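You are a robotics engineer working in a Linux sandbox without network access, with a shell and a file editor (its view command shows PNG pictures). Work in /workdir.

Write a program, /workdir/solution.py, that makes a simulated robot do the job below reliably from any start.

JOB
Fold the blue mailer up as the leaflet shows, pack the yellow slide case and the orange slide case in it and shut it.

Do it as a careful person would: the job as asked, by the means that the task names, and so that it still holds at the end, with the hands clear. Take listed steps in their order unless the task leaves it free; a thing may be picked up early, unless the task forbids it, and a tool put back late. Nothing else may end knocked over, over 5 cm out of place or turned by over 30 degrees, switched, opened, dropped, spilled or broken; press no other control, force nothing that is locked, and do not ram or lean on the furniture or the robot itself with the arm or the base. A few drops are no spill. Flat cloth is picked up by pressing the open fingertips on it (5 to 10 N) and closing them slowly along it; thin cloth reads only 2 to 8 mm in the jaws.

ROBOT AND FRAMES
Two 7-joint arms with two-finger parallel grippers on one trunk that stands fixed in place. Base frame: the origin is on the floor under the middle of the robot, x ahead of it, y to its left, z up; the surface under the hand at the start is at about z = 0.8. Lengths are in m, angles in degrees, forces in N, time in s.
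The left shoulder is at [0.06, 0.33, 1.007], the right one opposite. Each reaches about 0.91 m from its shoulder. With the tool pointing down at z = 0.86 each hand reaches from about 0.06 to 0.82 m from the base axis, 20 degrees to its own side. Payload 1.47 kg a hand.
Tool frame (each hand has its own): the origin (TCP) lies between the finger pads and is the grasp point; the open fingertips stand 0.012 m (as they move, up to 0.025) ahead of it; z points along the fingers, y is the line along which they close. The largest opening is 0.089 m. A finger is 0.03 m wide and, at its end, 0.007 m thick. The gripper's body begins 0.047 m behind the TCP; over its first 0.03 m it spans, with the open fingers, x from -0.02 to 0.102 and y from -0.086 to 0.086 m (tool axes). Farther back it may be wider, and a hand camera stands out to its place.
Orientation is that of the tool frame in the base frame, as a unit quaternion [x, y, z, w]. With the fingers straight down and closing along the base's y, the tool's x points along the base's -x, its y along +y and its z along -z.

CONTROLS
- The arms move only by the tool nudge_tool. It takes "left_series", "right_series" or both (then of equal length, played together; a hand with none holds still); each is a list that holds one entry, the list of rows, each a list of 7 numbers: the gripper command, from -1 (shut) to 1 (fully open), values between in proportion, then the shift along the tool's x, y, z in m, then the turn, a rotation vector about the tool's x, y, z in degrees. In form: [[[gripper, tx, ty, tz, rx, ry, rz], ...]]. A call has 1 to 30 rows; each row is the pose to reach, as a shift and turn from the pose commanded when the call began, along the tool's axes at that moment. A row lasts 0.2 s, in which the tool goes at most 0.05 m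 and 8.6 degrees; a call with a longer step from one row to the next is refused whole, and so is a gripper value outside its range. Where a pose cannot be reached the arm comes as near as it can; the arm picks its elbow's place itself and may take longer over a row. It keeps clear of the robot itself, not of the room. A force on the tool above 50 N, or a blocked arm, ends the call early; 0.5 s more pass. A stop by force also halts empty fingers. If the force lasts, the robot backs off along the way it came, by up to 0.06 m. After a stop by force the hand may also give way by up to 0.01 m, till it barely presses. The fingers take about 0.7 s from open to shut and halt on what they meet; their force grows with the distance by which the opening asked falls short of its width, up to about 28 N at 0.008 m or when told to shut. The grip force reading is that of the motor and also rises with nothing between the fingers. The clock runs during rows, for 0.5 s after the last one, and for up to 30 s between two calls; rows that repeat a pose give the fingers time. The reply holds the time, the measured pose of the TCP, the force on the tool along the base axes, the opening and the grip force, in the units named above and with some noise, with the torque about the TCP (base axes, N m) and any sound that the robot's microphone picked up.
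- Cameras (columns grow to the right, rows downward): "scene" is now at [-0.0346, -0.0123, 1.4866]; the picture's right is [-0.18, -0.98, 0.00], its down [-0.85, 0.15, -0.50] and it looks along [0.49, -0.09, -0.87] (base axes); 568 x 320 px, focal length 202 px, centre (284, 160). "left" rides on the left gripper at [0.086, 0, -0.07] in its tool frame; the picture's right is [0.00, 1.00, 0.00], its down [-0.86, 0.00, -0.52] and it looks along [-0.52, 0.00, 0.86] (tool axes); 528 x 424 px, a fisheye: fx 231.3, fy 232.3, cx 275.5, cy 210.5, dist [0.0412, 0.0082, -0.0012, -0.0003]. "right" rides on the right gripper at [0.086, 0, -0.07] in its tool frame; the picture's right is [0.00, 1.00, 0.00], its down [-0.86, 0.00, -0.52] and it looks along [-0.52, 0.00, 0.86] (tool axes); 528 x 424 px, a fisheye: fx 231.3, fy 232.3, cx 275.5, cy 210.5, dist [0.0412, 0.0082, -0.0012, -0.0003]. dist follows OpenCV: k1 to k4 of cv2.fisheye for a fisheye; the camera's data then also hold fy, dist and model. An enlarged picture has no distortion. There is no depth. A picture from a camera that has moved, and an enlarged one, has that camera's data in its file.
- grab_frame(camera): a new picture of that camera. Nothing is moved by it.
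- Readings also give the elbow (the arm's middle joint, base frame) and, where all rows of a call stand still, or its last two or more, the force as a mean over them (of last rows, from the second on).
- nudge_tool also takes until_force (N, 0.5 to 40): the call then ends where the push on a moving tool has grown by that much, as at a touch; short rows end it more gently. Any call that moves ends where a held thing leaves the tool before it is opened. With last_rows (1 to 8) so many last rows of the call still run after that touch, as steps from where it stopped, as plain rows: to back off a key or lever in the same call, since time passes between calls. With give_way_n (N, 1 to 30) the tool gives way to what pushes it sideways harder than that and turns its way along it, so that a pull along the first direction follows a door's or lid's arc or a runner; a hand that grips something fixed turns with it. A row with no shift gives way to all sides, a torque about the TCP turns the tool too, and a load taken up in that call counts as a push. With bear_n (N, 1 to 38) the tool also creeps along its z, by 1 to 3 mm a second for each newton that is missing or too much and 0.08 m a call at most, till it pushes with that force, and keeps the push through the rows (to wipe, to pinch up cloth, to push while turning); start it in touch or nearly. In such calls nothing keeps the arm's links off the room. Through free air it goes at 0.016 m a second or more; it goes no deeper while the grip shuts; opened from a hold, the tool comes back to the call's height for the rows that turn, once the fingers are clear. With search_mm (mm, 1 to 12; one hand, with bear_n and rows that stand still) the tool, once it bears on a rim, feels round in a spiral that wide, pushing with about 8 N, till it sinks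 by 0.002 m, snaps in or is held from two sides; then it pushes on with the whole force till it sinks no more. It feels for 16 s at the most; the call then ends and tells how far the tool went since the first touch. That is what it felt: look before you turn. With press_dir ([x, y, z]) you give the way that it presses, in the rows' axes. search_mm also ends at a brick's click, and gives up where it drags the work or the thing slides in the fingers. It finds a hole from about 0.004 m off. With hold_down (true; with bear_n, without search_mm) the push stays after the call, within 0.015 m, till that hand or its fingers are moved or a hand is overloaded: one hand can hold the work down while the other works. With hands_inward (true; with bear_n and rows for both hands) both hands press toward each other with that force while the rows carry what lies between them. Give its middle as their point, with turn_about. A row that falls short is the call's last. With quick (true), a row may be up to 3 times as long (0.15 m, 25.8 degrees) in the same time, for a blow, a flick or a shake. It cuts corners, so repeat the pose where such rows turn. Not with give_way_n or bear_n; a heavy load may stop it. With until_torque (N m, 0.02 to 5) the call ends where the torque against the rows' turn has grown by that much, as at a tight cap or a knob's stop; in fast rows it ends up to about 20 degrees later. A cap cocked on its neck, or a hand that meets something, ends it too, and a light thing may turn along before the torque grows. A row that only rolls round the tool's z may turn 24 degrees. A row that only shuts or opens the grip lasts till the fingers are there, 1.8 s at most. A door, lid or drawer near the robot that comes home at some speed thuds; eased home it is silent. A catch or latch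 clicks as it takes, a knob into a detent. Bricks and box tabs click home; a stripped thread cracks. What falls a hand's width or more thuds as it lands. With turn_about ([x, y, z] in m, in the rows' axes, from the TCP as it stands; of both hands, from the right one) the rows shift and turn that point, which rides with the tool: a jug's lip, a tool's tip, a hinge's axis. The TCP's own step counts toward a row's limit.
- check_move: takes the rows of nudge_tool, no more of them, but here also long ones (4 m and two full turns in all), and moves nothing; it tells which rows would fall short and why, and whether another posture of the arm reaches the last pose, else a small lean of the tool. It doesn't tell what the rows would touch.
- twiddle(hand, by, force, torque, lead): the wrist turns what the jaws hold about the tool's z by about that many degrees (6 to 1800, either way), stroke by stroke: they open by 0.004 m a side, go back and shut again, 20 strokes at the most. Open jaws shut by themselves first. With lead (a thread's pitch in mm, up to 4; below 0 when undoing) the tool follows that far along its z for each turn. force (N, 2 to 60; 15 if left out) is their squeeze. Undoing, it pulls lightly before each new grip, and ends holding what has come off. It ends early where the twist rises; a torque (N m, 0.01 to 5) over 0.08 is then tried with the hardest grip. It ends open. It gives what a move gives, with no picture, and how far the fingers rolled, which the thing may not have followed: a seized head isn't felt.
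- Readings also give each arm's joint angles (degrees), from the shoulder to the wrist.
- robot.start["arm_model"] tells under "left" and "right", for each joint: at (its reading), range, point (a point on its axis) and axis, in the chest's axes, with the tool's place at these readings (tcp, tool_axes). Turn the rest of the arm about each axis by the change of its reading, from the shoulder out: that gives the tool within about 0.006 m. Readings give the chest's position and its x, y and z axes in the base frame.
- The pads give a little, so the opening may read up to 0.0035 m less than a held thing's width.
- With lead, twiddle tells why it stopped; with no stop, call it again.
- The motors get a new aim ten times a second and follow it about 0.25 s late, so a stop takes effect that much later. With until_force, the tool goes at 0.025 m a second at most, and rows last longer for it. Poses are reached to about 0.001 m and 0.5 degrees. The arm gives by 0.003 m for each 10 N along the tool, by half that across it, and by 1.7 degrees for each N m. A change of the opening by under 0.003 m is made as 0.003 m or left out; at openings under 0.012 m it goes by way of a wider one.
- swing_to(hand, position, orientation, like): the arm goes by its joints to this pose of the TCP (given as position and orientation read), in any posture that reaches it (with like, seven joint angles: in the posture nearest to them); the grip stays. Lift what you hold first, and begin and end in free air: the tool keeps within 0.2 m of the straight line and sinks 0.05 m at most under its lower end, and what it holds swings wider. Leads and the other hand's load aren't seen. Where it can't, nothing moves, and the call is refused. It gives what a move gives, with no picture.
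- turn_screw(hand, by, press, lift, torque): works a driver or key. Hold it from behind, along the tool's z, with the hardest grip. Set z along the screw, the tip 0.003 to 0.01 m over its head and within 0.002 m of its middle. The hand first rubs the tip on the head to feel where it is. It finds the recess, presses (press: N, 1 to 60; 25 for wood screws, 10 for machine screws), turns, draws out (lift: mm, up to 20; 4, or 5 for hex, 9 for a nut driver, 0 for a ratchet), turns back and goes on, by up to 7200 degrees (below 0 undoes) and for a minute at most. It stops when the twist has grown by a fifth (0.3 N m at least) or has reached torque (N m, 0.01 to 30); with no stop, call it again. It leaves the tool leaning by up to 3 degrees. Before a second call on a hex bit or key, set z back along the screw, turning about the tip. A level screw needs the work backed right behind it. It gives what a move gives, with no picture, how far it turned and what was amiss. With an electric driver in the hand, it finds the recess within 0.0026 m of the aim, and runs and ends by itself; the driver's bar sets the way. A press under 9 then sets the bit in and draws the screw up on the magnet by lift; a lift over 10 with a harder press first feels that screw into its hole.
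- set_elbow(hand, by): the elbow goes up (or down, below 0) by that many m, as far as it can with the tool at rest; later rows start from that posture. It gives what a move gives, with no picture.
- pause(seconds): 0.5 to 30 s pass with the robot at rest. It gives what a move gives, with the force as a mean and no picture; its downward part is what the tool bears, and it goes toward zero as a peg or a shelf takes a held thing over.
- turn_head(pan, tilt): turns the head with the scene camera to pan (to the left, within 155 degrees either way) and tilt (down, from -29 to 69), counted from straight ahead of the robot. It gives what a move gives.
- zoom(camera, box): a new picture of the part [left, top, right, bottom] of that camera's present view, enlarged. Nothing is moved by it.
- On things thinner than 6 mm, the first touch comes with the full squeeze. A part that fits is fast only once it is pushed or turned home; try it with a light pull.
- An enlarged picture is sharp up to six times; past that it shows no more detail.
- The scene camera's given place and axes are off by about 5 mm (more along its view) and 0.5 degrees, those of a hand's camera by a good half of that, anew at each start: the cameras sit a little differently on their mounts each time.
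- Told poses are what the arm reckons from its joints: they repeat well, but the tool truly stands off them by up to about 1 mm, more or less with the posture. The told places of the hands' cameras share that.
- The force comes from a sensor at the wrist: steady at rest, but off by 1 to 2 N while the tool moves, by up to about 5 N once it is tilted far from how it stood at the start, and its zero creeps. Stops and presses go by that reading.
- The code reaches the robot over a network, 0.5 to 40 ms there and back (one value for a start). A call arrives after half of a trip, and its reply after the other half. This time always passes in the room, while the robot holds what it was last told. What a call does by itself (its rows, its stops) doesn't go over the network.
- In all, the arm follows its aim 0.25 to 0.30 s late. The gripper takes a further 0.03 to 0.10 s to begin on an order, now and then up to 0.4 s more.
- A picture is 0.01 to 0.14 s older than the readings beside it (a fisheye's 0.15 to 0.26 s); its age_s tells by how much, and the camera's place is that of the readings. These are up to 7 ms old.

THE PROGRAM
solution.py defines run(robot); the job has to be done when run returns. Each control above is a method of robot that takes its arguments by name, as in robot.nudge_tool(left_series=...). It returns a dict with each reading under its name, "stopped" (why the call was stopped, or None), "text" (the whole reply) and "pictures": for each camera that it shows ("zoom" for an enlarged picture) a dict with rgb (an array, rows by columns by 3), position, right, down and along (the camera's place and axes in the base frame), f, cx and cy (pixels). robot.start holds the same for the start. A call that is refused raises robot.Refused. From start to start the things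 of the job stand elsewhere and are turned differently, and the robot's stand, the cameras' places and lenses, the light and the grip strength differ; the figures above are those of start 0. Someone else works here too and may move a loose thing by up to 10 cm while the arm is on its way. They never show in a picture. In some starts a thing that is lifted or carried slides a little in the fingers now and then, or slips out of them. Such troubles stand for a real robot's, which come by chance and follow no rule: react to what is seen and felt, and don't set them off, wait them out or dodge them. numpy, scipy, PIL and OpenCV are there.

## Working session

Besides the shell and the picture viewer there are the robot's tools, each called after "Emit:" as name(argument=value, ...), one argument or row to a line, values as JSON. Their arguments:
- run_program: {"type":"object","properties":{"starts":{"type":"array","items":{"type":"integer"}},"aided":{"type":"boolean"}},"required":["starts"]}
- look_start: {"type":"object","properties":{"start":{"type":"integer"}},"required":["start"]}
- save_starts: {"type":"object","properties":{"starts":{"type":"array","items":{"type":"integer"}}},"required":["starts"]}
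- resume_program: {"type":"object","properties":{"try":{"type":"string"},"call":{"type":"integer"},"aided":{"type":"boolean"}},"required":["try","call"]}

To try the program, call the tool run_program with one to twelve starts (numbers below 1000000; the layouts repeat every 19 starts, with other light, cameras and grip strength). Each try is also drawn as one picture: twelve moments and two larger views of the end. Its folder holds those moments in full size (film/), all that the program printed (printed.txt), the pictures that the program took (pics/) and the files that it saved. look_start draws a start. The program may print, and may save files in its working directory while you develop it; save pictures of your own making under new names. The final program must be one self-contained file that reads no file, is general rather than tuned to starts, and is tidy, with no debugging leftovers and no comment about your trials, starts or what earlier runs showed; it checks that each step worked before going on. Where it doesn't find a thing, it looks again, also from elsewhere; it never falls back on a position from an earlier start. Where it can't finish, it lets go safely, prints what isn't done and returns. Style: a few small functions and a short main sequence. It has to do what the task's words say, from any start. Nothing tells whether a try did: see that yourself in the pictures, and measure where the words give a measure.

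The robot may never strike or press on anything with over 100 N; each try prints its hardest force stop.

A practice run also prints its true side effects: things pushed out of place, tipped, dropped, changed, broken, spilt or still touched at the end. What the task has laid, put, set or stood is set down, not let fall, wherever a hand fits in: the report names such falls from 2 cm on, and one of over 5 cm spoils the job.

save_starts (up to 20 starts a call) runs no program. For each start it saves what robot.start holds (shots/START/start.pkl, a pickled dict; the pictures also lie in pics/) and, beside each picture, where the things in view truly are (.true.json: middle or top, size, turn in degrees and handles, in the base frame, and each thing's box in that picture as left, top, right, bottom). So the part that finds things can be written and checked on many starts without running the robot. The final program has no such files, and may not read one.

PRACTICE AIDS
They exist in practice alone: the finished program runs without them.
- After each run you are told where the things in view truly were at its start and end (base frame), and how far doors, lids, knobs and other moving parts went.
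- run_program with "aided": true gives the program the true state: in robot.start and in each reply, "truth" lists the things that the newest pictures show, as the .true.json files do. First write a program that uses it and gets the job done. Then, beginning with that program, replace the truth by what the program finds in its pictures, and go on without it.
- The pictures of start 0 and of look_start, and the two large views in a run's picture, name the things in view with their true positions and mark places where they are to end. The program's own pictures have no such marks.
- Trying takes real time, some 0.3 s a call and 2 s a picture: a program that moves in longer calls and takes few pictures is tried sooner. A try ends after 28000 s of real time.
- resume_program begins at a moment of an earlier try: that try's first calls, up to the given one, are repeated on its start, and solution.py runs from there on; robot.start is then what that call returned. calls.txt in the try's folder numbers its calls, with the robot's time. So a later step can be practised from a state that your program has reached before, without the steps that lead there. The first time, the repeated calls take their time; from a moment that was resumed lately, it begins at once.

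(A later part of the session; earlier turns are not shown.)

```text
truly, parts that move: blue mailer right side turns from 90 (shut) to 0 (open) degrees: 0 at the start, 0 to 144.2 on the way, 88.8 at the end; blue mailer right back ear turns from 90 (shut) to 0 (open) degrees: 0 at the start, -22.9 to 147.2 on the way, 82.5 at the end; blue mailer back wall turns from 90 (shut) to 0 (open) degrees: -0 at the start, -0.1 to 87.3 on the way, 30.1 at the end; blue mailer inner wall turns from 90 (shut) to 0 (open) degrees: 0 at the start, 0 to 110.7 on the way, 94.6 at the end; blue mailer wall top turns from 90 (shut) to 0 (open) degrees: 0 at the start, 0 to 98.1 on the way, 84.4 at the end; blue mailer right front ear turns from 90 (shut) to 0 (open) degrees: -0 at the start, -22.9 to 148 on the way, 89.6 at the end; blue mailer right lid wing turns from 90 (shut) to 0 (open) degrees: 0 at the start, 0 to 172 on the way, 101.6 at the end; blue mailer front wall turns from 90 (shut) to 0 (open) degrees: -0 at the start, -0 to 90.6 on the way, 89.4 at the end
Stopped: the yellow slide case is not to be found. Not done: pack the yellow slide case, pack the orange slide case, shut the lid

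start 167: the program ran to its end; ended at 682 s after 371 calls; force stops 0; side effects: none; picture: runs/053_start167/film.png
truly, at the start (base frame, m): blue mailer middle [0.33, 0.118, 0.816], turned 0.0 degrees; yellow slide case middle [0.275, -0.132, 0.824], turned 164.0 degrees; blue mailer inside top [0.33, 0.12, 0.818], turned 0.0 degrees; orange slide case middle [0.398, -0.14, 0.824], turned 0.0 degrees; mailer leaflet middle [0.595, 0.146, 0.933], turned -90.0 degrees; blue mailer right back ear middle [0.429, 0.217, 0.816], turned to 0.0 degrees (shut 90.0, open 0.0); blue mailer right side middle [0.429, 0.118, 0.816], turned to 0.0 degrees (shut 90.0, open 0.0); blue mailer back wall middle [0.33, 0.218, 0.816], turned to -0.0 degrees (shut 90.0, open 0.0); blue mailer right lid wing middle [0.419, 0.315, 0.816], turned to 0.0 degrees (shut 90.0, open 0.0); packing board middle [0.33, 0.145, 0.807], turned -90.0 degrees; blue mailer lid middle [0.33, 0.312, 0.816], turned to 0.0 degrees (shut 90.0, open 0.0); blue mailer inner wall middle [0.33, -0.032, 0.816], turned to 0.0 degrees (shut 90.0, open 0.0); blue mailer right front ear middle [0.429, 0.017, 0.816], turned to -0.0 degrees (shut 90.0, open 0.0); blue mailer left back ear middle [0.231, 0.217, 0.816], turned to 0.0 degrees (shut 90.0, open 0.0); blue mailer wall top middle [0.33, -0.007, 0.816], turned to 0.0 degrees (shut 90.0, open 0.0); blue mailer front wall middle [0.33, 0.019, 0.816], turned to -0.0 degrees (shut 90.0, open 0.0)
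truly, at the end (base frame, m): blue mailer middle [0.332, 0.113, 0.816], turned -3.0 degrees; blue mailer inside top [0.332, 0.115, 0.818], turned -3.0 degrees; blue mailer wall top middle [0.329, 0.039, 0.862], turned to 84.0 degrees (shut 90.0, open 0.0); blue mailer front wall middle [0.329, 0.036, 0.839], turned to 89.4 degrees (shut 90.0, open 0.0); blue mailer lid flap middle [0.329, 0.048, 0.841], turned to 86.0 degrees (shut 90.0, open 0.0); blue mailer inner wall middle [0.329, 0.043, 0.84], turned to 95.1 degrees (shut 90.0, open 0.0); blue mailer lid middle [0.333, 0.12, 0.86], turned to 93.5 degrees (shut 90.0, open 0.0); blue mailer back wall middle [0.336, 0.19, 0.839], turned to 87.3 degrees (shut 90.0, open 0.0); blue mailer right back ear middle [0.387, 0.184, 0.839], turned to 89.4 degrees (shut 90.0, open 0.0); blue mailer left back ear middle [0.285, 0.189, 0.839], turned to 89.4 degrees (shut 90.0, open 0.0); blue mailer right lid wing middle [0.401, 0.114, 0.844], turned to 101.5 degrees (shut 90.0, open 0.0); blue mailer left lid wing middle [0.264, 0.12, 0.844], turned to 101.8 degrees (shut 90.0, open 0.0); blue mailer right side middle [0.409, 0.109, 0.839], turned to 89.6 degrees (shut 90.0, open 0.0); blue mailer left side middle [0.256, 0.116, 0.839], turned to 89.9 degrees (shut 90.0, open 0.0); packing board middle [0.33, 0.145, 0.807], turned -90.0 degrees; mailer leaflet middle [0.595, 0.146, 0.933], turned -90.0 degrees
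truly, parts that move: blue mailer right back ear turns from 90 (shut) to 0 (open) degrees: 0 at the start, -9.6 to 149 on the way, 89.4 at the end; blue mailer right side turns from 90 (shut) to 0 (open) degrees: 0 at the start, 0 to 139 on the way, 89.6 at the end; blue mailer back wall turns from 90 (shut) to 0 (open) degrees: -0 at the start, -0.1 to 90.6 on the way, 87.3 at the end; blue mailer right lid wing turns from 90 (shut) to 0 (open) degrees: 0 at the start, 0 to 172 on the way, 101.5 at the end; blue mailer lid turns from 90 (shut) to 0 (open) degrees: 0 at the start, -0.3 to 93.5 on the way, 93.5 at the end; blue mailer inner wall turns from 90 (shut) to 0 (open) degrees: 0 at the start, 0 to 110 on the way, 95.1 at the end; blue mailer right front ear turns from 90 (shut) to 0 (open) degrees: -0 at the start, -9.6 to 146 on the way, 89.6 at the end; blue mailer left back ear turns from 90 (shut) to 0 (open) degrees: 0 at the start, -25.9 to 146.4 on the way, 89.4 at the end

start 168: the program ran to its end; ended at 644 s after 342 calls; force stops 0; side effects: none; picture: runs/053_start168/film.png
truly, at the start (base frame, m): blue mailer middle [0.372, 0.158, 0.816], turned -1.0 degrees; yellow slide case middle [0.3, -0.1, 0.824], turned -1.0 degrees; blue mailer inside top [0.372, 0.16, 0.818], turned -1.0 degrees; orange slide case middle [0.436, -0.101, 0.824], turned -1.0 degrees; blue mailer back wall middle [0.373, 0.257, 0.816], turned to -0.0 degrees (shut 90.0, open 0.0); blue mailer right back ear middle [0.472, 0.255, 0.816], turned to 0.0 degrees (shut 90.0, open 0.0); packing board middle [0.372, 0.185, 0.807], turned -91.0 degrees; blue mailer right side middle [0.471, 0.157, 0.816], turned to 0.0 degrees (shut 90.0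, open 0.0); mailer leaflet middle [0.63, 0.195, 0.933], turned -90.0 degrees; blue mailer lid middle [0.374, 0.351, 0.816], turned to 0.0 degrees (shut 90.0, open 0.0); blue mailer left back ear middle [0.274, 0.258, 0.816], turned to 0.0 degrees (shut 90.0, open 0.0); blue mailer right lid wing middle [0.463, 0.353, 0.816], turned to 0.0 degrees (shut 90.0, open 0.0); blue mailer left side middle [0.272, 0.159, 0.816], turned to 0.0 degrees (shut 90.0, open 0.0); blue mailer front wall middle [0.37, 0.059, 0.816], turned to -0.0 degrees (shut 90.0, open 0.0); blue mailer left lid wing middle [0.285, 0.355, 0.816], turned to 0.0 degrees (shut 90.0, open 0.0); blue mailer inner wall middle [0.37, 0.007, 0.816], turned to 0.0 degrees (shut 90.0, open 0.0)
truly, at the end (base frame, m): blue mailer middle [0.372, 0.153, 0.816], turned 0.0 degrees; blue mailer inside top [0.372, 0.155, 0.818], turned 0.0 degrees; blue mailer wall top middle [0.372, 0.08, 0.862], turned to 82.7 degrees (shut 90.0, open 0.0); blue mailer lid flap middle [0.372, 0.088, 0.843], turned to 86.5 degrees (shut 90.0, open 0.0); blue mailer front wall middle [0.372, 0.076, 0.839], turned to 89.4 degrees (shut 90.0, open 0.0); blue mailer inner wall middle [0.372, 0.084, 0.84], turned to 96.4 degrees (shut 90.0, open 0.0); blue mailer lid middle [0.372, 0.16, 0.861], turned to 93.1 degrees (shut 90.0, open 0.0); blue mailer back wall middle [0.373, 0.231, 0.839], turned to 87.3 degrees (shut 90.0, open 0.0); blue mailer right back ear middle [0.424, 0.226, 0.839], turned to 89.4 degrees (shut 90.0, open 0.0); blue mailer left back ear middle [0.322, 0.227, 0.839], turned to 89.4 degrees (shut 90.0, open 0.0); blue mailer right lid wing middle [0.441, 0.157, 0.844], turned to 101.4 degrees (shut 90.0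, open 0.0); blue mailer left lid wing middle [0.304, 0.158, 0.844], turned to 101.6 degrees (shut 90.0, open 0.0); blue mailer right side middle [0.449, 0.153, 0.839], turned to 89.8 degrees (shut 90.0, open 0.0); blue mailer left side middle [0.296, 0.154, 0.839], turned to 89.8 degrees (shut 90.0, open 0.0); packing board middle [0.372, 0.185, 0.807], turned -91.0 degrees; mailer leaflet middle [0.63, 0.195, 0.933], turned -90.0 degrees
truly, parts that move: blue mailer back wall turns from 90 (shut) to 0 (open) degrees: -0 at the start, -0.1 to 90.6 on the way, 87.3 at the end; blue mailer right back ear turns from 90 (shut) to 0 (open) degrees: 0 at the start, -14.5 to 145.6 on the way, 89.4 at the end; blue mailer right side turns from 90 (shut) to 0 (open) degrees: 0 at the start, 0 to 141.4 on the way, 89.8 at the end; blue mailer lid turns from 90 (shut) to 0 (open) degrees: 0 at the start, -0.3 to 93.1 on the way, 93.1 at the end; blue mailer left back ear turns from 90 (shut) to 0 (open) degrees: 0 at the start, -21.2 to 145.4 on the way, 89.4 at the end; blue mailer right lid wing turns from 90 (shut) to 0 (open) degrees: 0 at the start, 0 to 172 on the way, 101.4 at the end; blue mailer left side turns from 90 (shut) to 0 (open) degrees: 0 at the start, 0 to 143.5 on the way, 89.8 at the end; blue mailer front wall turns from 90 (shut) to 0 (open) degrees: -0 at the start, -0 to 90.8 on the way, 89.4 at the end

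start 169: the program ran to its end; ended at 654 s after 353 calls; force stops 0; side effects: none; picture: runs/053_start169/film.png
truly, at the start (base frame, m): blue mailer middle [0.319, 0.107, 0.816], turned 0.0 degrees; yellow slide case middle [0.249, -0.151, 0.824], turned 0.0 degrees; blue mailer inside top [0.319, 0.109, 0.818], turned 0.0 degrees; orange slide case middle [0.352, -0.203, 0.824], turned 96.0 degrees; blue mailer back wall middle [0.319, 0.206, 0.816], turned to -0.0 degrees (shut 90.0, open 0.0); blue mailer right back ear middle [0.418, 0.205, 0.816], turned to 0.0 degrees (shut 90.0, open 0.0); blue mailer inner wall middle [0.318, -0.044, 0.816], turned to 0.0 degrees (shut 90.0, open 0.0); packing board middle [0.319, 0.134, 0.807], turned -90.0 degrees; blue mailer right side middle [0.418, 0.106, 0.816], turned to 0.0 degrees (shut 90.0, open 0.0); mailer leaflet middle [0.58, 0.145, 0.933], turned -90.0 degrees; blue mailer wall top middle [0.318, -0.018, 0.816], turned to 0.0 degrees (shut 90.0, open 0.0); blue mailer lid middle [0.319, 0.3, 0.816], turned to 0.0 degrees (shut 90.0, open 0.0); blue mailer left back ear middle [0.22, 0.206, 0.816], turned to 0.0 degrees (shut 90.0, open 0.0); blue mailer right lid wing middle [0.409, 0.303, 0.816], turned to 0.0 degrees (shut 90.0, open 0.0); blue mailer left side middle [0.219, 0.107, 0.816], turned to 0.0 degrees (shut 90.0, open 0.0); blue mailer front wall middle [0.318, 0.008, 0.816], turned to -0.0 degrees (shut 90.0, open 0.0)
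truly, at the end (base frame, m): blue mailer middle [0.326, 0.105, 0.816], turned -3.0 degrees; blue mailer inside top [0.326, 0.107, 0.818], turned -3.0 degrees; blue mailer wall top middle [0.322, 0.031, 0.862], turned to 83.9 degrees (shut 90.0, open 0.0); blue mailer front wall middle [0.322, 0.028, 0.839], turned to 89.4 degrees (shut 90.0, open 0.0); blue mailer inner wall middle [0.322, 0.035, 0.84], turned to 95.2 degrees (shut 90.0, open 0.0); blue mailer lid flap middle [0.323, 0.04, 0.838], turned to 85.3 degrees (shut 90.0, open 0.0); blue mailer lid middle [0.326, 0.112, 0.859], turned to 94.4 degrees (shut 90.0, open 0.0); blue mailer back wall middle [0.33, 0.182, 0.839], turned to 87.6 degrees (shut 90.0, open 0.0); blue mailer left back ear middle [0.278, 0.181, 0.839], turned to 89.4 degrees (shut 90.0, open 0.0); blue mailer right back ear middle [0.381, 0.176, 0.839], turned to 89.4 degrees (shut 90.0, open 0.0); blue mailer right lid wing middle [0.394, 0.106, 0.842], turned to 101.8 degrees (shut 90.0, open 0.0); blue mailer left lid wing middle [0.258, 0.113, 0.842], turned to 102.0 degrees (shut 90.0, open 0.0); blue mailer right side middle [0.402, 0.101, 0.839], turned to 89.5 degrees (shut 90.0, open 0.0); blue mailer left side middle [0.249, 0.109, 0.839], turned to 90.0 degrees (shut 90.0, open 0.0); packing board middle [0.319, 0.134, 0.807], turned -90.0 degrees; mailer leaflet middle [0.58, 0.145, 0.933], turned -90.0 degrees
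truly, parts that move: blue mailer back wall turns from 90 (shut) to 0 (open) degrees: -0 at the start, -0.1 to 90.5 on the way, 87.6 at the end; blue mailer right back ear turns from 90 (shut) to 0 (open) degrees: 0 at the start, -21.1 to 147.2 on the way, 89.4 at the end; blue mailer inner wall turns from 90 (shut) to 0 (open) degrees: 0 at the start, 0 to 110.6 on the way, 95.2 at the end; blue mailer right side turns from 90 (shut) to 0 (open) degrees: 0 at the start, 0 to 143.5 on the way, 89.5 at the end; blue mailer wall top turns from 90 (shut) to 0 (open) degrees: 0 at the start, 0 to 98.2 on the way, 83.9 at the end; blue mailer lid turns from 90 (shut) to 0 (open) degrees: 0 at the start, -0.6 to 94.4 on the way, 94.4 at the end; blue mailer left back ear turns from 90 (shut) to 0 (open) degrees: 0 at the start, -10.9 to 147.3 on the way, 89.4 at the end; blue mailer right lid wing turns from 90 (shut) to 0 (open) degrees: 0 at the start, 0 to 172 on the way, 101.8 at the end

start 170: the program ran to its end; ended at 641 s after 348 calls; force stops 0; side effects: none; picture: runs/053_start170/film.png
truly, at the start (base frame, m): blue mailer middle [0.48, 0.168, 0.816], turned 0.0 degrees; yellow slide case middle [0.425, -0.156, 0.82], turned 180.0 degrees; blue mailer inside top [0.48, 0.17, 0.818], turned 0.0 degrees; orange slide case middle [0.542, -0.073, 0.824], turned 58.0 degrees; blue mailer inner wall middle [0.48, 0.018, 0.816], turned to 0.0 degrees (shut 90.0, open 0.0); blue mailer left front ear middle [0.381, 0.067, 0.816], turned to -0.0 degrees (shut 90.0, open 0.0); blue mailer wall top middle [0.48, 0.043, 0.816], turned to 0.0 degrees (shut 90.0, open 0.0); blue mailer front wall middle [0.48, 0.069, 0.816], turned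 to -0.0 degrees (shut 90.0, open 0.0); blue mailer left back ear middle [0.381, 0.267, 0.816], turned to 0.0 degrees (shut 90.0, open 0.0); blue mailer left side middle [0.381, 0.168, 0.816], turned to 0.0 degrees (shut 90.0, open 0.0); blue mailer right front ear middle [0.579, 0.067, 0.816], turned to -0.0 degrees (shut 90.0, open 0.0); blue mailer left lid wing middle [0.391, 0.364, 0.816], turned to 0.0 degrees (shut 90.0, open 0.0); blue mailer back wall middle [0.48, 0.268, 0.816], turned to -0.0 degrees (shut 90.0, open 0.0); packing board middle [0.48, 0.195, 0.807], turned -90.0 degrees; blue mailer lid middle [0.48, 0.362, 0.816], turned to 0.0 degrees (shut 90.0, open 0.0); blue mailer right side middle [0.579, 0.168, 0.816], turned to 0.0 degrees (shut 90.0, open 0.0)
truly, at the end (base frame, m): blue mailer middle [0.48, 0.166, 0.816], turned -1.0 degrees; blue mailer inside top [0.48, 0.167, 0.818], turned -1.0 degrees; blue mailer wall top middle [0.479, 0.092, 0.862], turned to 81.1 degrees (shut 90.0, open 0.0); blue mailer lid flap middle [0.479, 0.1, 0.845], turned to 87.2 degrees (shut 90.0, open 0.0); blue mailer front wall middle [0.479, 0.089, 0.839], turned to 89.4 degrees (shut 90.0, open 0.0); blue mailer inner wall middle [0.479, 0.096, 0.84], turned to 97.9 degrees (shut 90.0, open 0.0); blue mailer lid middle [0.48, 0.173, 0.862], turned to 92.2 degrees (shut 90.0, open 0.0); blue mailer back wall middle [0.481, 0.243, 0.839], turned to 87.2 degrees (shut 90.0, open 0.0); blue mailer left back ear middle [0.43, 0.24, 0.839], turned to 89.3 degrees (shut 90.0, open 0.0); blue mailer right back ear middle [0.532, 0.238, 0.839], turned to 89.3 degrees (shut 90.0, open 0.0); blue mailer left lid wing middle [0.411, 0.17, 0.845], turned to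 100.5 degrees (shut 90.0, open 0.0); blue mailer right lid wing middle [0.549, 0.169, 0.845], turned to 101.6 degrees (shut 90.0, open 0.0); blue mailer left side middle [0.403, 0.166, 0.839], turned to 89.1 degrees (shut 90.0, open 0.0); blue mailer right side middle [0.557, 0.165, 0.839], turned to 89.1 degrees (shut 90.0, open 0.0); packing board middle [0.48, 0.195, 0.807], turned -90.0 degrees; mailer leaflet middle [0.738, 0.195, 0.933], turned -90.0 degrees
truly, parts that move: blue mailer inner wall turns from 90 (shut) to 0 (open) degrees: 0 at the start, 0 to 111.2 on the way, 97.9 at the end; blue mailer left front ear turns from 90 (shut) to 0 (open) degrees: -0 at the start, -16.8 to 147.7 on the way, 89.6 at the end; blue mailer wall top turns from 90 (shut) to 0 (open) degrees: 0 at the start, 0 to 97.6 on the way, 81.1 at the end; blue mailer front wall turns from 90 (shut) to 0 (open) degrees: -0 at the start, -0 to 90.7 on the way, 89.4 at the end; blue mailer left back ear turns from 90 (shut) to 0 (open) degrees: 0 at the start, -16.8 to 148.7 on the way, 89.3 at the end; blue mailer left side turns from 90 (shut) to 0 (open) degrees: 0 at the start, 0 to 141.9 on the way, 89.1 at the end; blue mailer right front ear turns from 90 (shut) to 0 (open) degrees: -0 at the start, -23.4 to 147.8 on the way, 89.6 at the end; blue mailer left lid wing turns from 90 (shut) to 0 (open) degrees: 0 at the start, 0 to 169.9 on the way, 100.5 at the end

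start 171: the program ran to its end; ended at 679 s after 406 calls; force stops 1, the hardest at 50 N; side effects: none; picture: runs/053_start171/film.png
truly, at the start (base frame, m): blue mailer middle [0.33, 0.018, 0.816], turned 0.0 degrees; yellow slide case middle [0.262, -0.24, 0.824], turned 0.0 degrees; blue mailer inside top [0.33, 0.02, 0.818], turned 0.0 degrees; orange slide case middle [0.395, -0.299, 0.823], turned 24.0 degrees; mailer leaflet middle [0.58, 0.045, 0.933], turned -90.0 degrees; booklet middle [0.55, -0.41, 0.803], turned -97.0 degrees; booklet middle [0.55, -0.41, 0.801], turned -86.0 degrees; blue mailer right side middle [0.429, 0.018, 0.816], turned to -0.0 degrees (shut 90.0, open 0.0); blue mailer right back ear middle [0.429, 0.117, 0.816], turned to 0.0 degrees (shut 90.0, open 0.0); blue mailer right front ear middle [0.429, -0.083, 0.816], turned to -0.0 degrees (shut 90.0, open 0.0); packing board middle [0.33, 0.045, 0.807], turned -90.0 degrees; box tag middle [0.55, -0.56, 0.8], turned -86.0 degrees; blue mailer back wall middle [0.33, 0.118, 0.816], turned to -0.0 degrees (shut 90.0, open 0.0); blue mailer front wall middle [0.33, -0.081, 0.816], turned to -0.0 degrees (shut 90.0, open 0.0); blue mailer inner wall middle [0.33, -0.132, 0.816], turned to 0.0 degrees (shut 90.0, open 0.0); blue mailer wall top middle [0.33, -0.107, 0.816], turned to 0.0 degrees (shut 90.0, open 0.0)
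truly, at the end (base frame, m): blue mailer middle [0.331, 0.02, 0.817], turned -1.0 degrees; yellow slide case middle [0.262, -0.24, 0.824], turned 0.0 degrees; blue mailer inside top [0.331, 0.022, 0.818], turned -1.0 degrees; orange slide case middle [0.396, -0.306, 0.821], turned 22.0 degrees; blue mailer right back ear middle [0.384, 0.095, 0.839], turned to 85.3 degrees (shut 90.0, open 0.0); blue mailer left back ear middle [0.281, 0.097, 0.839], turned to 84.5 degrees (shut 90.0, open 0.0); blue mailer back wall middle [0.333, 0.12, 0.817], turned to -0.0 degrees (shut 90.0, open 0.0); blue mailer lid middle [0.335, 0.214, 0.816], turned to 0.0 degrees (shut 90.0, open 0.0); packing board middle [0.33, 0.045, 0.807], turned -90.0 degrees; blue mailer right side middle [0.408, 0.019, 0.839], turned to 88.7 degrees (shut 90.0, open 0.0); blue mailer left side middle [0.254, 0.022, 0.839], turned to 88.7 degrees (shut 90.0, open 0.0); blue mailer right lid wing middle [0.424, 0.215, 0.817], turned to 0.1 degrees (shut 90.0, open 0.0); blue mailer left lid wing middle [0.246, 0.218, 0.817], turned to 0.2 degrees (shut 90.0, open 0.0); blue mailer wall top middle [0.33, -0.053, 0.862], turned to 81.0 degrees (shut 90.0, open 0.0); blue mailer inner wall middle [0.33, -0.049, 0.84], turned to 98.0 degrees (shut 90.0, open 0.0); blue mailer front wall middle [0.33, -0.057, 0.839], turned to 89.4 degrees (shut 90.0, open 0.0)
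truly, parts that move: blue mailer right side turns from 90 (shut) to 0 (open) degrees: -0 at the start, -0 to 143.2 on the way, 88.7 at the end; blue mailer right back ear turns from 90 (shut) to 0 (open) degrees: 0 at the start, -20.1 to 149.2 on the way, 85.3 at the end; blue mailer right front ear turns from 90 (shut) to 0 (open) degrees: -0 at the start, -20.2 to 147.5 on the way, 90.9 at the end; blue mailer back wall turns from 90 (shut) to 0 (open) degrees: -0 at the start, -0 to 1.3 on the way, -0 at the end; blue mailer front wall turns from 90 (shut) to 0 (open) degrees: -0 at the start, -0 to 90.7 on the way, 89.4 at the end; blue mailer inner wall turns from 90 (shut) to 0 (open) degrees: 0 at the start, 0 to 112.2 on the way, 98 at the end; blue mailer wall top turns from 90 (shut) to 0 (open) degrees: 0 at the start, 0 to 98.4 on the way, 81 at the end; blue mailer right lid wing turns from 90 (shut) to 0 (open) degrees: 0 at the start, 0 to 0.1 on the way, 0.1 at the end
Stopped: the near wing does not stay folded. Not done: fold the wings and the tuck, raise the back wall, pack the yellow slide case, pack the orange slide case, shut the lid

start 172: the program ran to its end; ended at 663 s after 354 calls; force stops 0; side effects: none; picture: runs/053_start172/film.png
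truly, at the start (base frame, m): blue mailer middle [0.317, 0.115, 0.816], turned 0.0 degrees; yellow slide case middle [0.235, -0.147, 0.824], turned -84.0 degrees; blue mailer inside top [0.317, 0.117, 0.818], turned 0.0 degrees; orange slide case middle [0.384, -0.133, 0.824], turned -15.0 degrees; blue mailer back wall middle [0.316, 0.214, 0.816], turned to -0.0 degrees (shut 90.0, open 0.0); blue mailer right back ear middle [0.415, 0.214, 0.816], turned to 0.0 degrees (shut 90.0, open 0.0); packing board middle [0.317, 0.142, 0.807], turned -90.0 degrees; blue mailer right side middle [0.416, 0.115, 0.816], turned to 0.0 degrees (shut 90.0, open 0.0); blue mailer lid middle [0.316, 0.308, 0.816], turned to 0.0 degrees (shut 90.0, open 0.0); blue mailer left back ear middle [0.217, 0.213, 0.816], turned to 0.0 degrees (shut 90.0, open 0.0); blue mailer right lid wing middle [0.405, 0.312, 0.816], turned to 0.0 degrees (shut 90.0, open 0.0); mailer leaflet middle [0.58, 0.145, 0.933], turned -90.0 degrees; blue mailer inner wall middle [0.317, -0.036, 0.816], turned to 0.0 degrees (shut 90.0, open 0.0); blue mailer left side middle [0.218, 0.115, 0.816], turned to 0.0 degrees (shut 90.0, open 0.0); blue mailer wall top middle [0.317, -0.01, 0.816], turned to 0.0 degrees (shut 90.0, open 0.0); blue mailer left lid wing middle [0.227, 0.311, 0.816], turned to 0.0 degrees (shut 90.0, open 0.0)
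truly, at the end (base frame, m): blue mailer middle [0.322, 0.109, 0.816], turned -3.0 degrees; blue mailer inside top [0.322, 0.11, 0.818], turned -3.0 degrees; blue mailer wall top middle [0.319, 0.035, 0.862], turned to 87.0 degrees (shut 90.0, open 0.0); blue mailer lid flap middle [0.319, 0.043, 0.842], turned to 88.2 degrees (shut 90.0, open 0.0); blue mailer front wall middle [0.319, 0.032, 0.839], turned to 89.3 degrees (shut 90.0, open 0.0); blue mailer inner wall middle [0.319, 0.039, 0.84], turned to 92.1 degrees (shut 90.0, open 0.0); blue mailer lid middle [0.322, 0.114, 0.861], turned to 91.7 degrees (shut 90.0, open 0.0); blue mailer back wall middle [0.325, 0.186, 0.839], turned to 88.7 degrees (shut 90.0, open 0.0); blue mailer left back ear middle [0.274, 0.184, 0.839], turned to 89.5 degrees (shut 90.0, open 0.0); blue mailer right back ear middle [0.377, 0.18, 0.839], turned to 89.4 degrees (shut 90.0, open 0.0); blue mailer right lid wing middle [0.39, 0.109, 0.844], turned to 101.8 degrees (shut 90.0, open 0.0); blue mailer left lid wing middle [0.254, 0.115, 0.844], turned to 102.0 degrees (shut 90.0, open 0.0); blue mailer right side middle [0.399, 0.105, 0.839], turned to 89.1 degrees (shut 90.0, open 0.0); blue mailer left side middle [0.245, 0.112, 0.839], turned to 89.3 degrees (shut 90.0, open 0.0); packing board middle [0.317, 0.142, 0.807], turned -90.0 degrees; mailer leaflet middle [0.58, 0.145, 0.933], turned -90.0 degrees
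truly, parts that move: blue mailer back wall turns from 90 (shut) to 0 (open) degrees: -0 at the start, -0.1 to 90.5 on the way, 88.7 at the end; blue mailer right back ear turns from 90 (shut) to 0 (open) degrees: 0 at the start, -20.4 to 149 on the way, 89.4 at the end; blue mailer right side turns from 90 (shut) to 0 (open) degrees: 0 at the start, 0 to 143.3 on the way, 89.1 at the end; blue mailer lid turns from 90 (shut) to 0 (open) degrees: 0 at the start, 0 to 91.7 on the way, 91.7 at the end; blue mailer left back ear turns from 90 (shut) to 0 (open) degrees: 0 at the start, -21 to 148 on the way, 89.5 at the end; blue mailer right lid wing turns from 90 (shut) to 0 (open) degrees: 0 at the start, 0 to 172 on the way, 101.8 at the end; blue mailer inner wall turns from 90 (shut) to 0 (open) degrees: 0 at the start, 0 to 110.5 on the way, 92.1 at the end; blue mailer left side turns from 90 (shut) to 0 (open) degrees: 0 at the start, 0 to 143.5 on the way, 89.3 at the end

start 173: the program ran to its end; ended at 693 s after 386 calls; force stops 0; side effects: none; picture: runs/053_start173/film.png
truly, at the start (base frame, m): blue mailer middle [0.473, 0.166, 0.816], turned 0.0 degrees; yellow slide case middle [0.421, -0.11, 0.824], turned -92.0 degrees; blue mailer inside top [0.473, 0.168, 0.818], turned 0.0 degrees; orange slide case middle [0.537, -0.156, 0.822], turned 51.0 degrees; map sheet middle [0.45, -0.53, 0.8], its own corners [[0.555, -0.381, 0.8], [0.345, -0.381, 0.8], [0.345, -0.678, 0.8], [0.555, -0.678, 0.8]], 100% lying open; blue mailer left side middle [0.374, 0.166, 0.816], turned to 0.0 degrees (shut 90.0, open 0.0); blue mailer left back ear middle [0.373, 0.264, 0.816], turned to 0.0 degrees (shut 90.0, open 0.0);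 blue mailer left front ear middle [0.374, 0.064, 0.816], turned to -0.0 degrees (shut 90.0, open 0.0); packing board middle [0.473, 0.193, 0.807], turned -90.0 degrees; blue mailer back wall middle [0.472, 0.266, 0.816], turned to -0.0 degrees (shut 90.0, open 0.0); blue mailer front wall middle [0.473, 0.067, 0.816], turned to -0.0 degrees (shut 90.0, open 0.0); blue mailer wall top middle [0.474, 0.041, 0.816], turned to 0.0 degrees (shut 90.0, open 0.0); blue mailer left lid wing middle [0.383, 0.362, 0.816], turned to 0.0 degrees (shut 90.0, open 0.0); blue mailer inner wall middle [0.474, 0.016, 0.816], turned to 0.0 degrees (shut 90.0, open 0.0); blue mailer lid middle [0.472, 0.36, 0.816], turned to 0.0 degrees (shut 90.0, open 0.0); blue mailer right side middle [0.572, 0.167, 0.816], turned to 0.0 degrees (shut 90.0, open 0.0)
truly, at the end (base frame, m): blue mailer middle [0.473, 0.165, 0.816], turned 1.0 degrees; blue mailer inside top [0.473, 0.167, 0.818], turned 1.0 degrees; blue mailer wall top middle [0.474, 0.092, 0.862], turned to 80.1 degrees (shut 90.0, open 0.0); blue mailer front wall middle [0.474, 0.088, 0.839], turned to 89.4 degrees (shut 90.0, open 0.0); blue mailer inner wall middle [0.474, 0.096, 0.84], turned to 98.8 degrees (shut 90.0, open 0.0); blue mailer lid flap middle [0.474, 0.1, 0.841], turned to 85.9 degrees (shut 90.0, open 0.0); blue mailer lid middle [0.473, 0.172, 0.86], turned to 93.7 degrees (shut 90.0, open 0.0); blue mailer back wall middle [0.473, 0.243, 0.839], turned to 87.3 degrees (shut 90.0, open 0.0); blue mailer left back ear middle [0.421, 0.238, 0.839], turned to 89.4 degrees (shut 90.0, open 0.0); blue mailer right back ear middle [0.524, 0.239, 0.839], turned to 89.4 degrees (shut 90.0, open 0.0); blue mailer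 left lid wing middle [0.404, 0.169, 0.843], turned to 100.0 degrees (shut 90.0, open 0.0); blue mailer right lid wing middle [0.542, 0.17, 0.843], turned to 100.8 degrees (shut 90.0, open 0.0); blue mailer left side middle [0.397, 0.164, 0.839], turned to 89.8 degrees (shut 90.0, open 0.0); blue mailer right side middle [0.55, 0.166, 0.839], turned to 90.1 degrees (shut 90.0, open 0.0); packing board middle [0.473, 0.193, 0.807], turned -90.0 degrees; mailer leaflet middle [0.73, 0.195, 0.933], turned -90.0 degrees
truly, parts that move: blue mailer left side turns from 90 (shut) to 0 (open) degrees: 0 at the start, 0 to 142.4 on the way, 89.8 at the end; blue mailer left back ear turns from 90 (shut) to 0 (open) degrees: 0 at the start, -18.1 to 146.1 on the way, 89.4 at the end; blue mailer left front ear turns from 90 (shut) to 0 (open) degrees: -0 at the start, -18.1 to 147.5 on the way, 90 at the end; blue mailer back wall turns from 90 (shut) to 0 (open) degrees: -0 at the start, -0.1 to 90.6 on the way, 87.3 at the end; blue mailer front wall turns from 90 (shut) to 0 (open) degrees: -0 at the start, -0 to 91.2 on the way, 89.4 at the end; blue mailer wall top turns from 90 (shut) to 0 (open) degrees: 0 at the start, 0 to 98.1 on the way, 80.1 at the end; blue mailer left lid wing turns from 90 (shut) to 0 (open) degrees: 0 at the start, 0 to 170.4 on the way, 100 at the end; blue mailer inner wall turns from 90 (shut) to 0 (open) degrees: 0 at the start, 0 to 110.6 on the way, 98.8 at the end

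start 176: the program ran to its end; ended at 641 s after 349 calls; force stops 0; side effects: none; picture: runs/053_start176/film.png
truly, at the start (base frame, m): blue mailer middle [0.32, 0.051, 0.816], turned 0.0 degrees; yellow slide case middle [0.25, -0.207, 0.824], turned 0.0 degrees; blue mailer inside top [0.32, 0.053, 0.818], turned 0.0 degrees; orange slide case middle [0.377, -0.212, 0.824], turned -22.0 degrees; mailer leaflet middle [0.58, 0.095, 0.933], turned -90.0 degrees; blue mailer right back ear middle [0.419, 0.149, 0.816], turned to 0.0 degrees (shut 90.0, open 0.0); blue mailer back wall middle [0.32, 0.15, 0.816], turned to -0.0 degrees (shut 90.0, open 0.0); blue mailer right side middle [0.419, 0.05, 0.816], turned to 0.0 degrees (shut 90.0, open 0.0); packing board middle [0.32, 0.078, 0.807], turned -90.0 degrees; blue mailer right lid wing middle [0.41, 0.247, 0.816], turned to 0.0 degrees (shut 90.0, open 0.0); blue mailer inner wall middle [0.319, -0.1, 0.816], turned to 0.0 degrees (shut 90.0, open 0.0); blue mailer lid middle [0.321, 0.244, 0.816], turned to 0.0 degrees (shut 90.0, open 0.0); blue mailer wall top middle [0.319, -0.074, 0.816], turned to 0.0 degrees (shut 90.0, open 0.0); blue mailer left back ear middle [0.221, 0.15, 0.816], turned to 0.0 degrees (shut 90.0, open 0.0); blue mailer left side middle [0.221, 0.051, 0.816], turned to 0.0 degrees (shut 90.0, open 0.0); blue mailer front wall middle [0.319, -0.048, 0.816], turned to -0.0 degrees (shut 90.0, open 0.0)
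truly, at the end (base frame, m): blue mailer middle [0.327, 0.045, 0.816], turned -3.0 degrees; blue mailer inside top [0.327, 0.047, 0.818], turned -3.0 degrees; blue mailer wall top middle [0.322, -0.028, 0.862], turned to 85.2 degrees (shut 90.0, open 0.0); blue mailer front wall middle [0.322, -0.031, 0.839], turned to 89.4 degrees (shut 90.0, open 0.0); blue mailer inner wall middle [0.322, -0.024, 0.84], turned to 93.9 degrees (shut 90.0, open 0.0); blue mailer lid flap middle [0.323, -0.02, 0.841], turned to 87.4 degrees (shut 90.0, open 0.0); blue mailer lid middle [0.327, 0.051, 0.86], turned to 92.5 degrees (shut 90.0, open 0.0); blue mailer back wall middle [0.331, 0.122, 0.839], turned to 88.6 degrees (shut 90.0, open 0.0); blue mailer left back ear middle [0.28, 0.122, 0.839], turned to 89.5 degrees (shut 90.0, open 0.0); blue mailer right back ear middle [0.382, 0.116, 0.839], turned to 89.4 degrees (shut 90.0, open 0.0); blue mailer right lid wing middle [0.395, 0.045, 0.843], turned to 101.7 degrees (shut 90.0, open 0.0); blue mailer left lid wing middle [0.259, 0.053, 0.843], turned to 102.0 degrees (shut 90.0, open 0.0); blue mailer right side middle [0.403, 0.041, 0.839], turned to 89.2 degrees (shut 90.0, open 0.0); blue mailer left side middle [0.25, 0.05, 0.839], turned to 90.4 degrees (shut 90.0, open 0.0); packing board middle [0.32, 0.078, 0.807], turned -90.0 degrees; mailer leaflet middle [0.58, 0.095, 0.933], turned -90.0 degrees
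truly, parts that move: blue mailer right back ear turns from 90 (shut) to 0 (open) degrees: 0 at the start, -24.1 to 147.7 on the way, 89.4 at the end; blue mailer back wall turns from 90 (shut) to 0 (open) degrees: -0 at the start, -0.1 to 90.5 on the way, 88.6 at the end; blue mailer right side turns from 90 (shut) to 0 (open) degrees: 0 at the start, 0 to 144.6 on the way, 89.2 at the end; blue mailer right lid wing turns from 90 (shut) to 0 (open) degrees: 0 at the start, 0 to 172 on the way, 101.7 at the end; blue mailer inner wall turns from 90 (shut) to 0 (open) degrees: 0 at the start, 0 to 110 on the way, 93.9 at the end; blue mailer lid turns from 90 (shut) to 0 (open) degrees: 0 at the start, 0 to 92.5 on the way, 92.5 at the end; blue mailer wall top turns from 90 (shut) to 0 (open) degrees: 0 at the start, 0 to 98.1 on the way, 85.2 at the end; blue mailer left back ear turns from 90 (shut) to 0 (open) degrees: 0 at the start, -25.3 to 150.3 on the way, 89.5 at the end

start 178: the program ran to its end; ended at 695 s after 369 calls; force stops 0; side effects: none; picture: runs/053_start178/film.png
truly, at the start (base frame, m): blue mailer middle [0.33, 0.068, 0.816], turned 0.0 degrees; yellow slide case middle [0.25, -0.197, 0.824], turned -95.0 degrees; blue mailer inside top [0.33, 0.07, 0.818], turned 0.0 degrees; orange slide case middle [0.366, -0.238, 0.824], turned -99.0 degrees; mailer leaflet middle [0.58, 0.095, 0.933], turned -90.0 degrees; blue mailer right side middle [0.429, 0.068, 0.816], turned to 0.0 degrees (shut 90.0, open 0.0); blue mailer right back ear middle [0.429, 0.167, 0.816], turned to 0.0 degrees (shut 90.0, open 0.0); blue mailer right front ear middle [0.429, -0.033, 0.816], turned to -0.0 degrees (shut 90.0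, open 0.0); packing board middle [0.33, 0.095, 0.807], turned -90.0 degrees; blue mailer inner wall middle [0.33, -0.082, 0.816], turned to 0.0 degrees (shut 90.0, open 0.0); blue mailer back wall middle [0.33, 0.168, 0.816], turned to -0.0 degrees (shut 90.0, open 0.0); blue mailer wall top middle [0.33, -0.057, 0.816], turned to 0.0 degrees (shut 90.0, open 0.0); blue mailer right lid wing middle [0.419, 0.264, 0.816], turned to 0.0 degrees (shut 90.0, open 0.0); blue mailer front wall middle [0.33, -0.031, 0.816], turned to -0.0 degrees (shut 90.0, open 0.0); blue mailer left front ear middle [0.231, -0.033, 0.816], turned to -0.0 degrees (shut 90.0, open 0.0); blue mailer lid middle [0.33, 0.262, 0.816], turned to 0.0 degrees (shut 90.0, open 0.0)
truly, at the end (base frame, m): blue mailer middle [0.334, 0.064, 0.816], turned -2.0 degrees; blue mailer inside top [0.334, 0.065, 0.818], turned -2.0 degrees; blue mailer wall top middle [0.332, -0.01, 0.862], turned to 83.0 degrees (shut 90.0, open 0.0); blue mailer front wall middle [0.332, -0.013, 0.839], turned to 89.4 degrees (shut 90.0, open 0.0); blue mailer inner wall middle [0.332, -0.006, 0.84], turned to 96.1 degrees (shut 90.0, open 0.0); blue mailer lid flap middle [0.332, -0.001, 0.841], turned to 86.0 degrees (shut 90.0, open 0.0); blue mailer lid middle [0.334, 0.071, 0.86], turned to 93.6 degrees (shut 90.0, open 0.0); blue mailer back wall middle [0.336, 0.141, 0.839], turned to 87.3 degrees (shut 90.0, open 0.0); blue mailer left back ear middle [0.285, 0.139, 0.839], turned to 89.3 degrees (shut 90.0, open 0.0); blue mailer right back ear middle [0.387, 0.136, 0.839], turned to 89.3 degrees (shut 90.0, open 0.0); blue mailer right lid wing middle [0.403, 0.066, 0.843], turned to 102.0 degrees (shut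 90.0, open 0.0); blue mailer left lid wing middle [0.266, 0.07, 0.843], turned to 101.7 degrees (shut 90.0, open 0.0); blue mailer right side middle [0.411, 0.061, 0.839], turned to 89.3 degrees (shut 90.0, open 0.0); blue mailer left side middle [0.257, 0.066, 0.839], turned to 89.3 degrees (shut 90.0, open 0.0); packing board middle [0.33, 0.095, 0.807], turned -90.0 degrees; mailer leaflet middle [0.58, 0.095, 0.933], turned -90.0 degrees
truly, parts that move: blue mailer right side turns from 90 (shut) to 0 (open) degrees: 0 at the start, 0 to 143 on the way, 89.3 at the end; blue mailer right back ear turns from 90 (shut) to 0 (open) degrees: 0 at the start, -19.6 to 146.8 on the way, 89.3 at the end; blue mailer right front ear turns from 90 (shut) to 0 (open) degrees: -0 at the start, -19.6 to 145.9 on the way, 89.6 at the end; blue mailer inner wall turns from 90 (shut) to 0 (open) degrees: 0 at the start, 0 to 110.8 on the way, 96.1 at the end; blue mailer back wall turns from 90 (shut) to 0 (open) degrees: -0 at the start, -0.1 to 90.5 on the way, 87.3 at the end; blue mailer wall top turns from 90 (shut) to 0 (open) degrees: 0 at the start, 0 to 98.5 on the way, 83 at the end; blue mailer right lid wing turns from 90 (shut) to 0 (open) degrees: 0 at the start, 0 to 172 on the way, 102 at the end; blue mailer front wall turns from 90 (shut) to 0 (open) degrees: -0 at the start, -0 to 90.7 on the way, 89.4 at the end
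```

```bash
cd /workdir; ls runs/053_start171 runs/053_start171/film; grep -n -i "stop\|50" runs/053_start171/calls.txt | head -20; head -3 runs/053_start171/calls.txt | cut -c1-300; awk '$1>=165 && $1<=230' runs/053_start171/calls.txt | cut -c1-160
```

```text
runs/053_start171:
calls.txt
film
film.png
pics
printed.txt
solution.py

runs/053_start171/film:
00_0s.png
01_16s.png
02_53s.png
03_77s.png
04_112s.png
05_148s.png
06_213s.png
07_274s.png
08_347s.png
09_430s.png
10_597s.png
11_679s.png
50:50 59.7 s nudge_tool
147:147 250.5 s nudge_tool
150:150 259.5 s nudge_tool
194:194 350.9 s nudge_tool
250:250 431.0 s grab_frame
260:260 450.1 s nudge_tool
292:292 500.4 s nudge_tool
293:293 501.3 s nudge_tool
294:294 502.3 s nudge_tool
295:295 503.3 s pause
296:296 505.2 s nudge_tool
297:297 506.9 s nudge_tool
298:298 508.1 s nudge_tool
299:299 508.1 s grab_frame
300:300 509.5 s nudge_tool
326:326 550.1 s nudge_tool
327:327 550.1 s grab_frame
350:350 587.8 s grab_frame
390:390 650.5 s nudge_tool
1 0.0 s grab_frame
2 0.1 s grab_frame
3 0.1 s grab_frame
165 292.4 s nudge_tool
166 294.1 s nudge_tool
167 297.3 s nudge_tool
168 298.1 s nudge_tool
169 299.3 s nudge_tool
170 300.2 s nudge_tool
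171 301.0 s nudge_tool
172 301.7 s nudge_tool
173 302.5 s nudge_tool
174 303.2 s nudge_tool
175 307.4 s nudge_tool
176 308.6 s nudge_tool
177 308.6 s grab_frame
178 309.9 s nudge_tool
179 311.1 s nudge_tool
180 311.1 s grab_frame
181 318.6 s nudge_tool
182 320.3 s nudge_tool
183 323.5 s nudge_tool
184 329.2 s nudge_tool
185 331.0 s nudge_tool
186 335.5 s pause
187 339.7 s nudge_tool
188 342.8 s nudge_tool
189 344.4 s nudge_tool
190 345.5 s nudge_tool
191 346.7 s nudge_tool
192 348.2 s nudge_tool
193 349.7 s nudge_tool
194 350.9 s nudge_tool
195 352.6 s nudge_tool
196 353.5 s nudge_tool
197 355.3 s nudge_tool
198 356.9 s nudge_tool
199 358.0 s nudge_tool
200 358.0 s grab_frame
201 359.4 s nudge_tool
202 360.6 s nudge_tool
203 360.6 s grab_frame
204 366.3 s nudge_tool
205 368.7 s nudge_tool
206 369.6 s nudge_tool
207 370.4 s nudge_tool
208 371.1 s nudge_tool
209 371.9 s nudge_tool
210 373.3 s nudge_tool
211 374.4 s nudge_tool
212 375.4 s nudge_tool
213 379.7 s nudge_tool
214 380.9 s nudge_tool
215 380.9 s grab_frame
216 385.2 s nudge_tool
217 387.0 s nudge_tool
218 388.2 s nudge_tool
219 389.3 s nudge_tool
220 390.3 s nudge_tool
221 391.2 s nudge_tool
222 392.0 s nudge_tool
223 392.8 s nudge_tool
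224 393.5 s nudge_tool
225 393.5 s grab_frame
226 398.3 s nudge_tool
227 400.0 s nudge_tool
228 401.0 s nudge_tool
229 402.5 s nudge_tool
230 403.5 s nudge_tool
```

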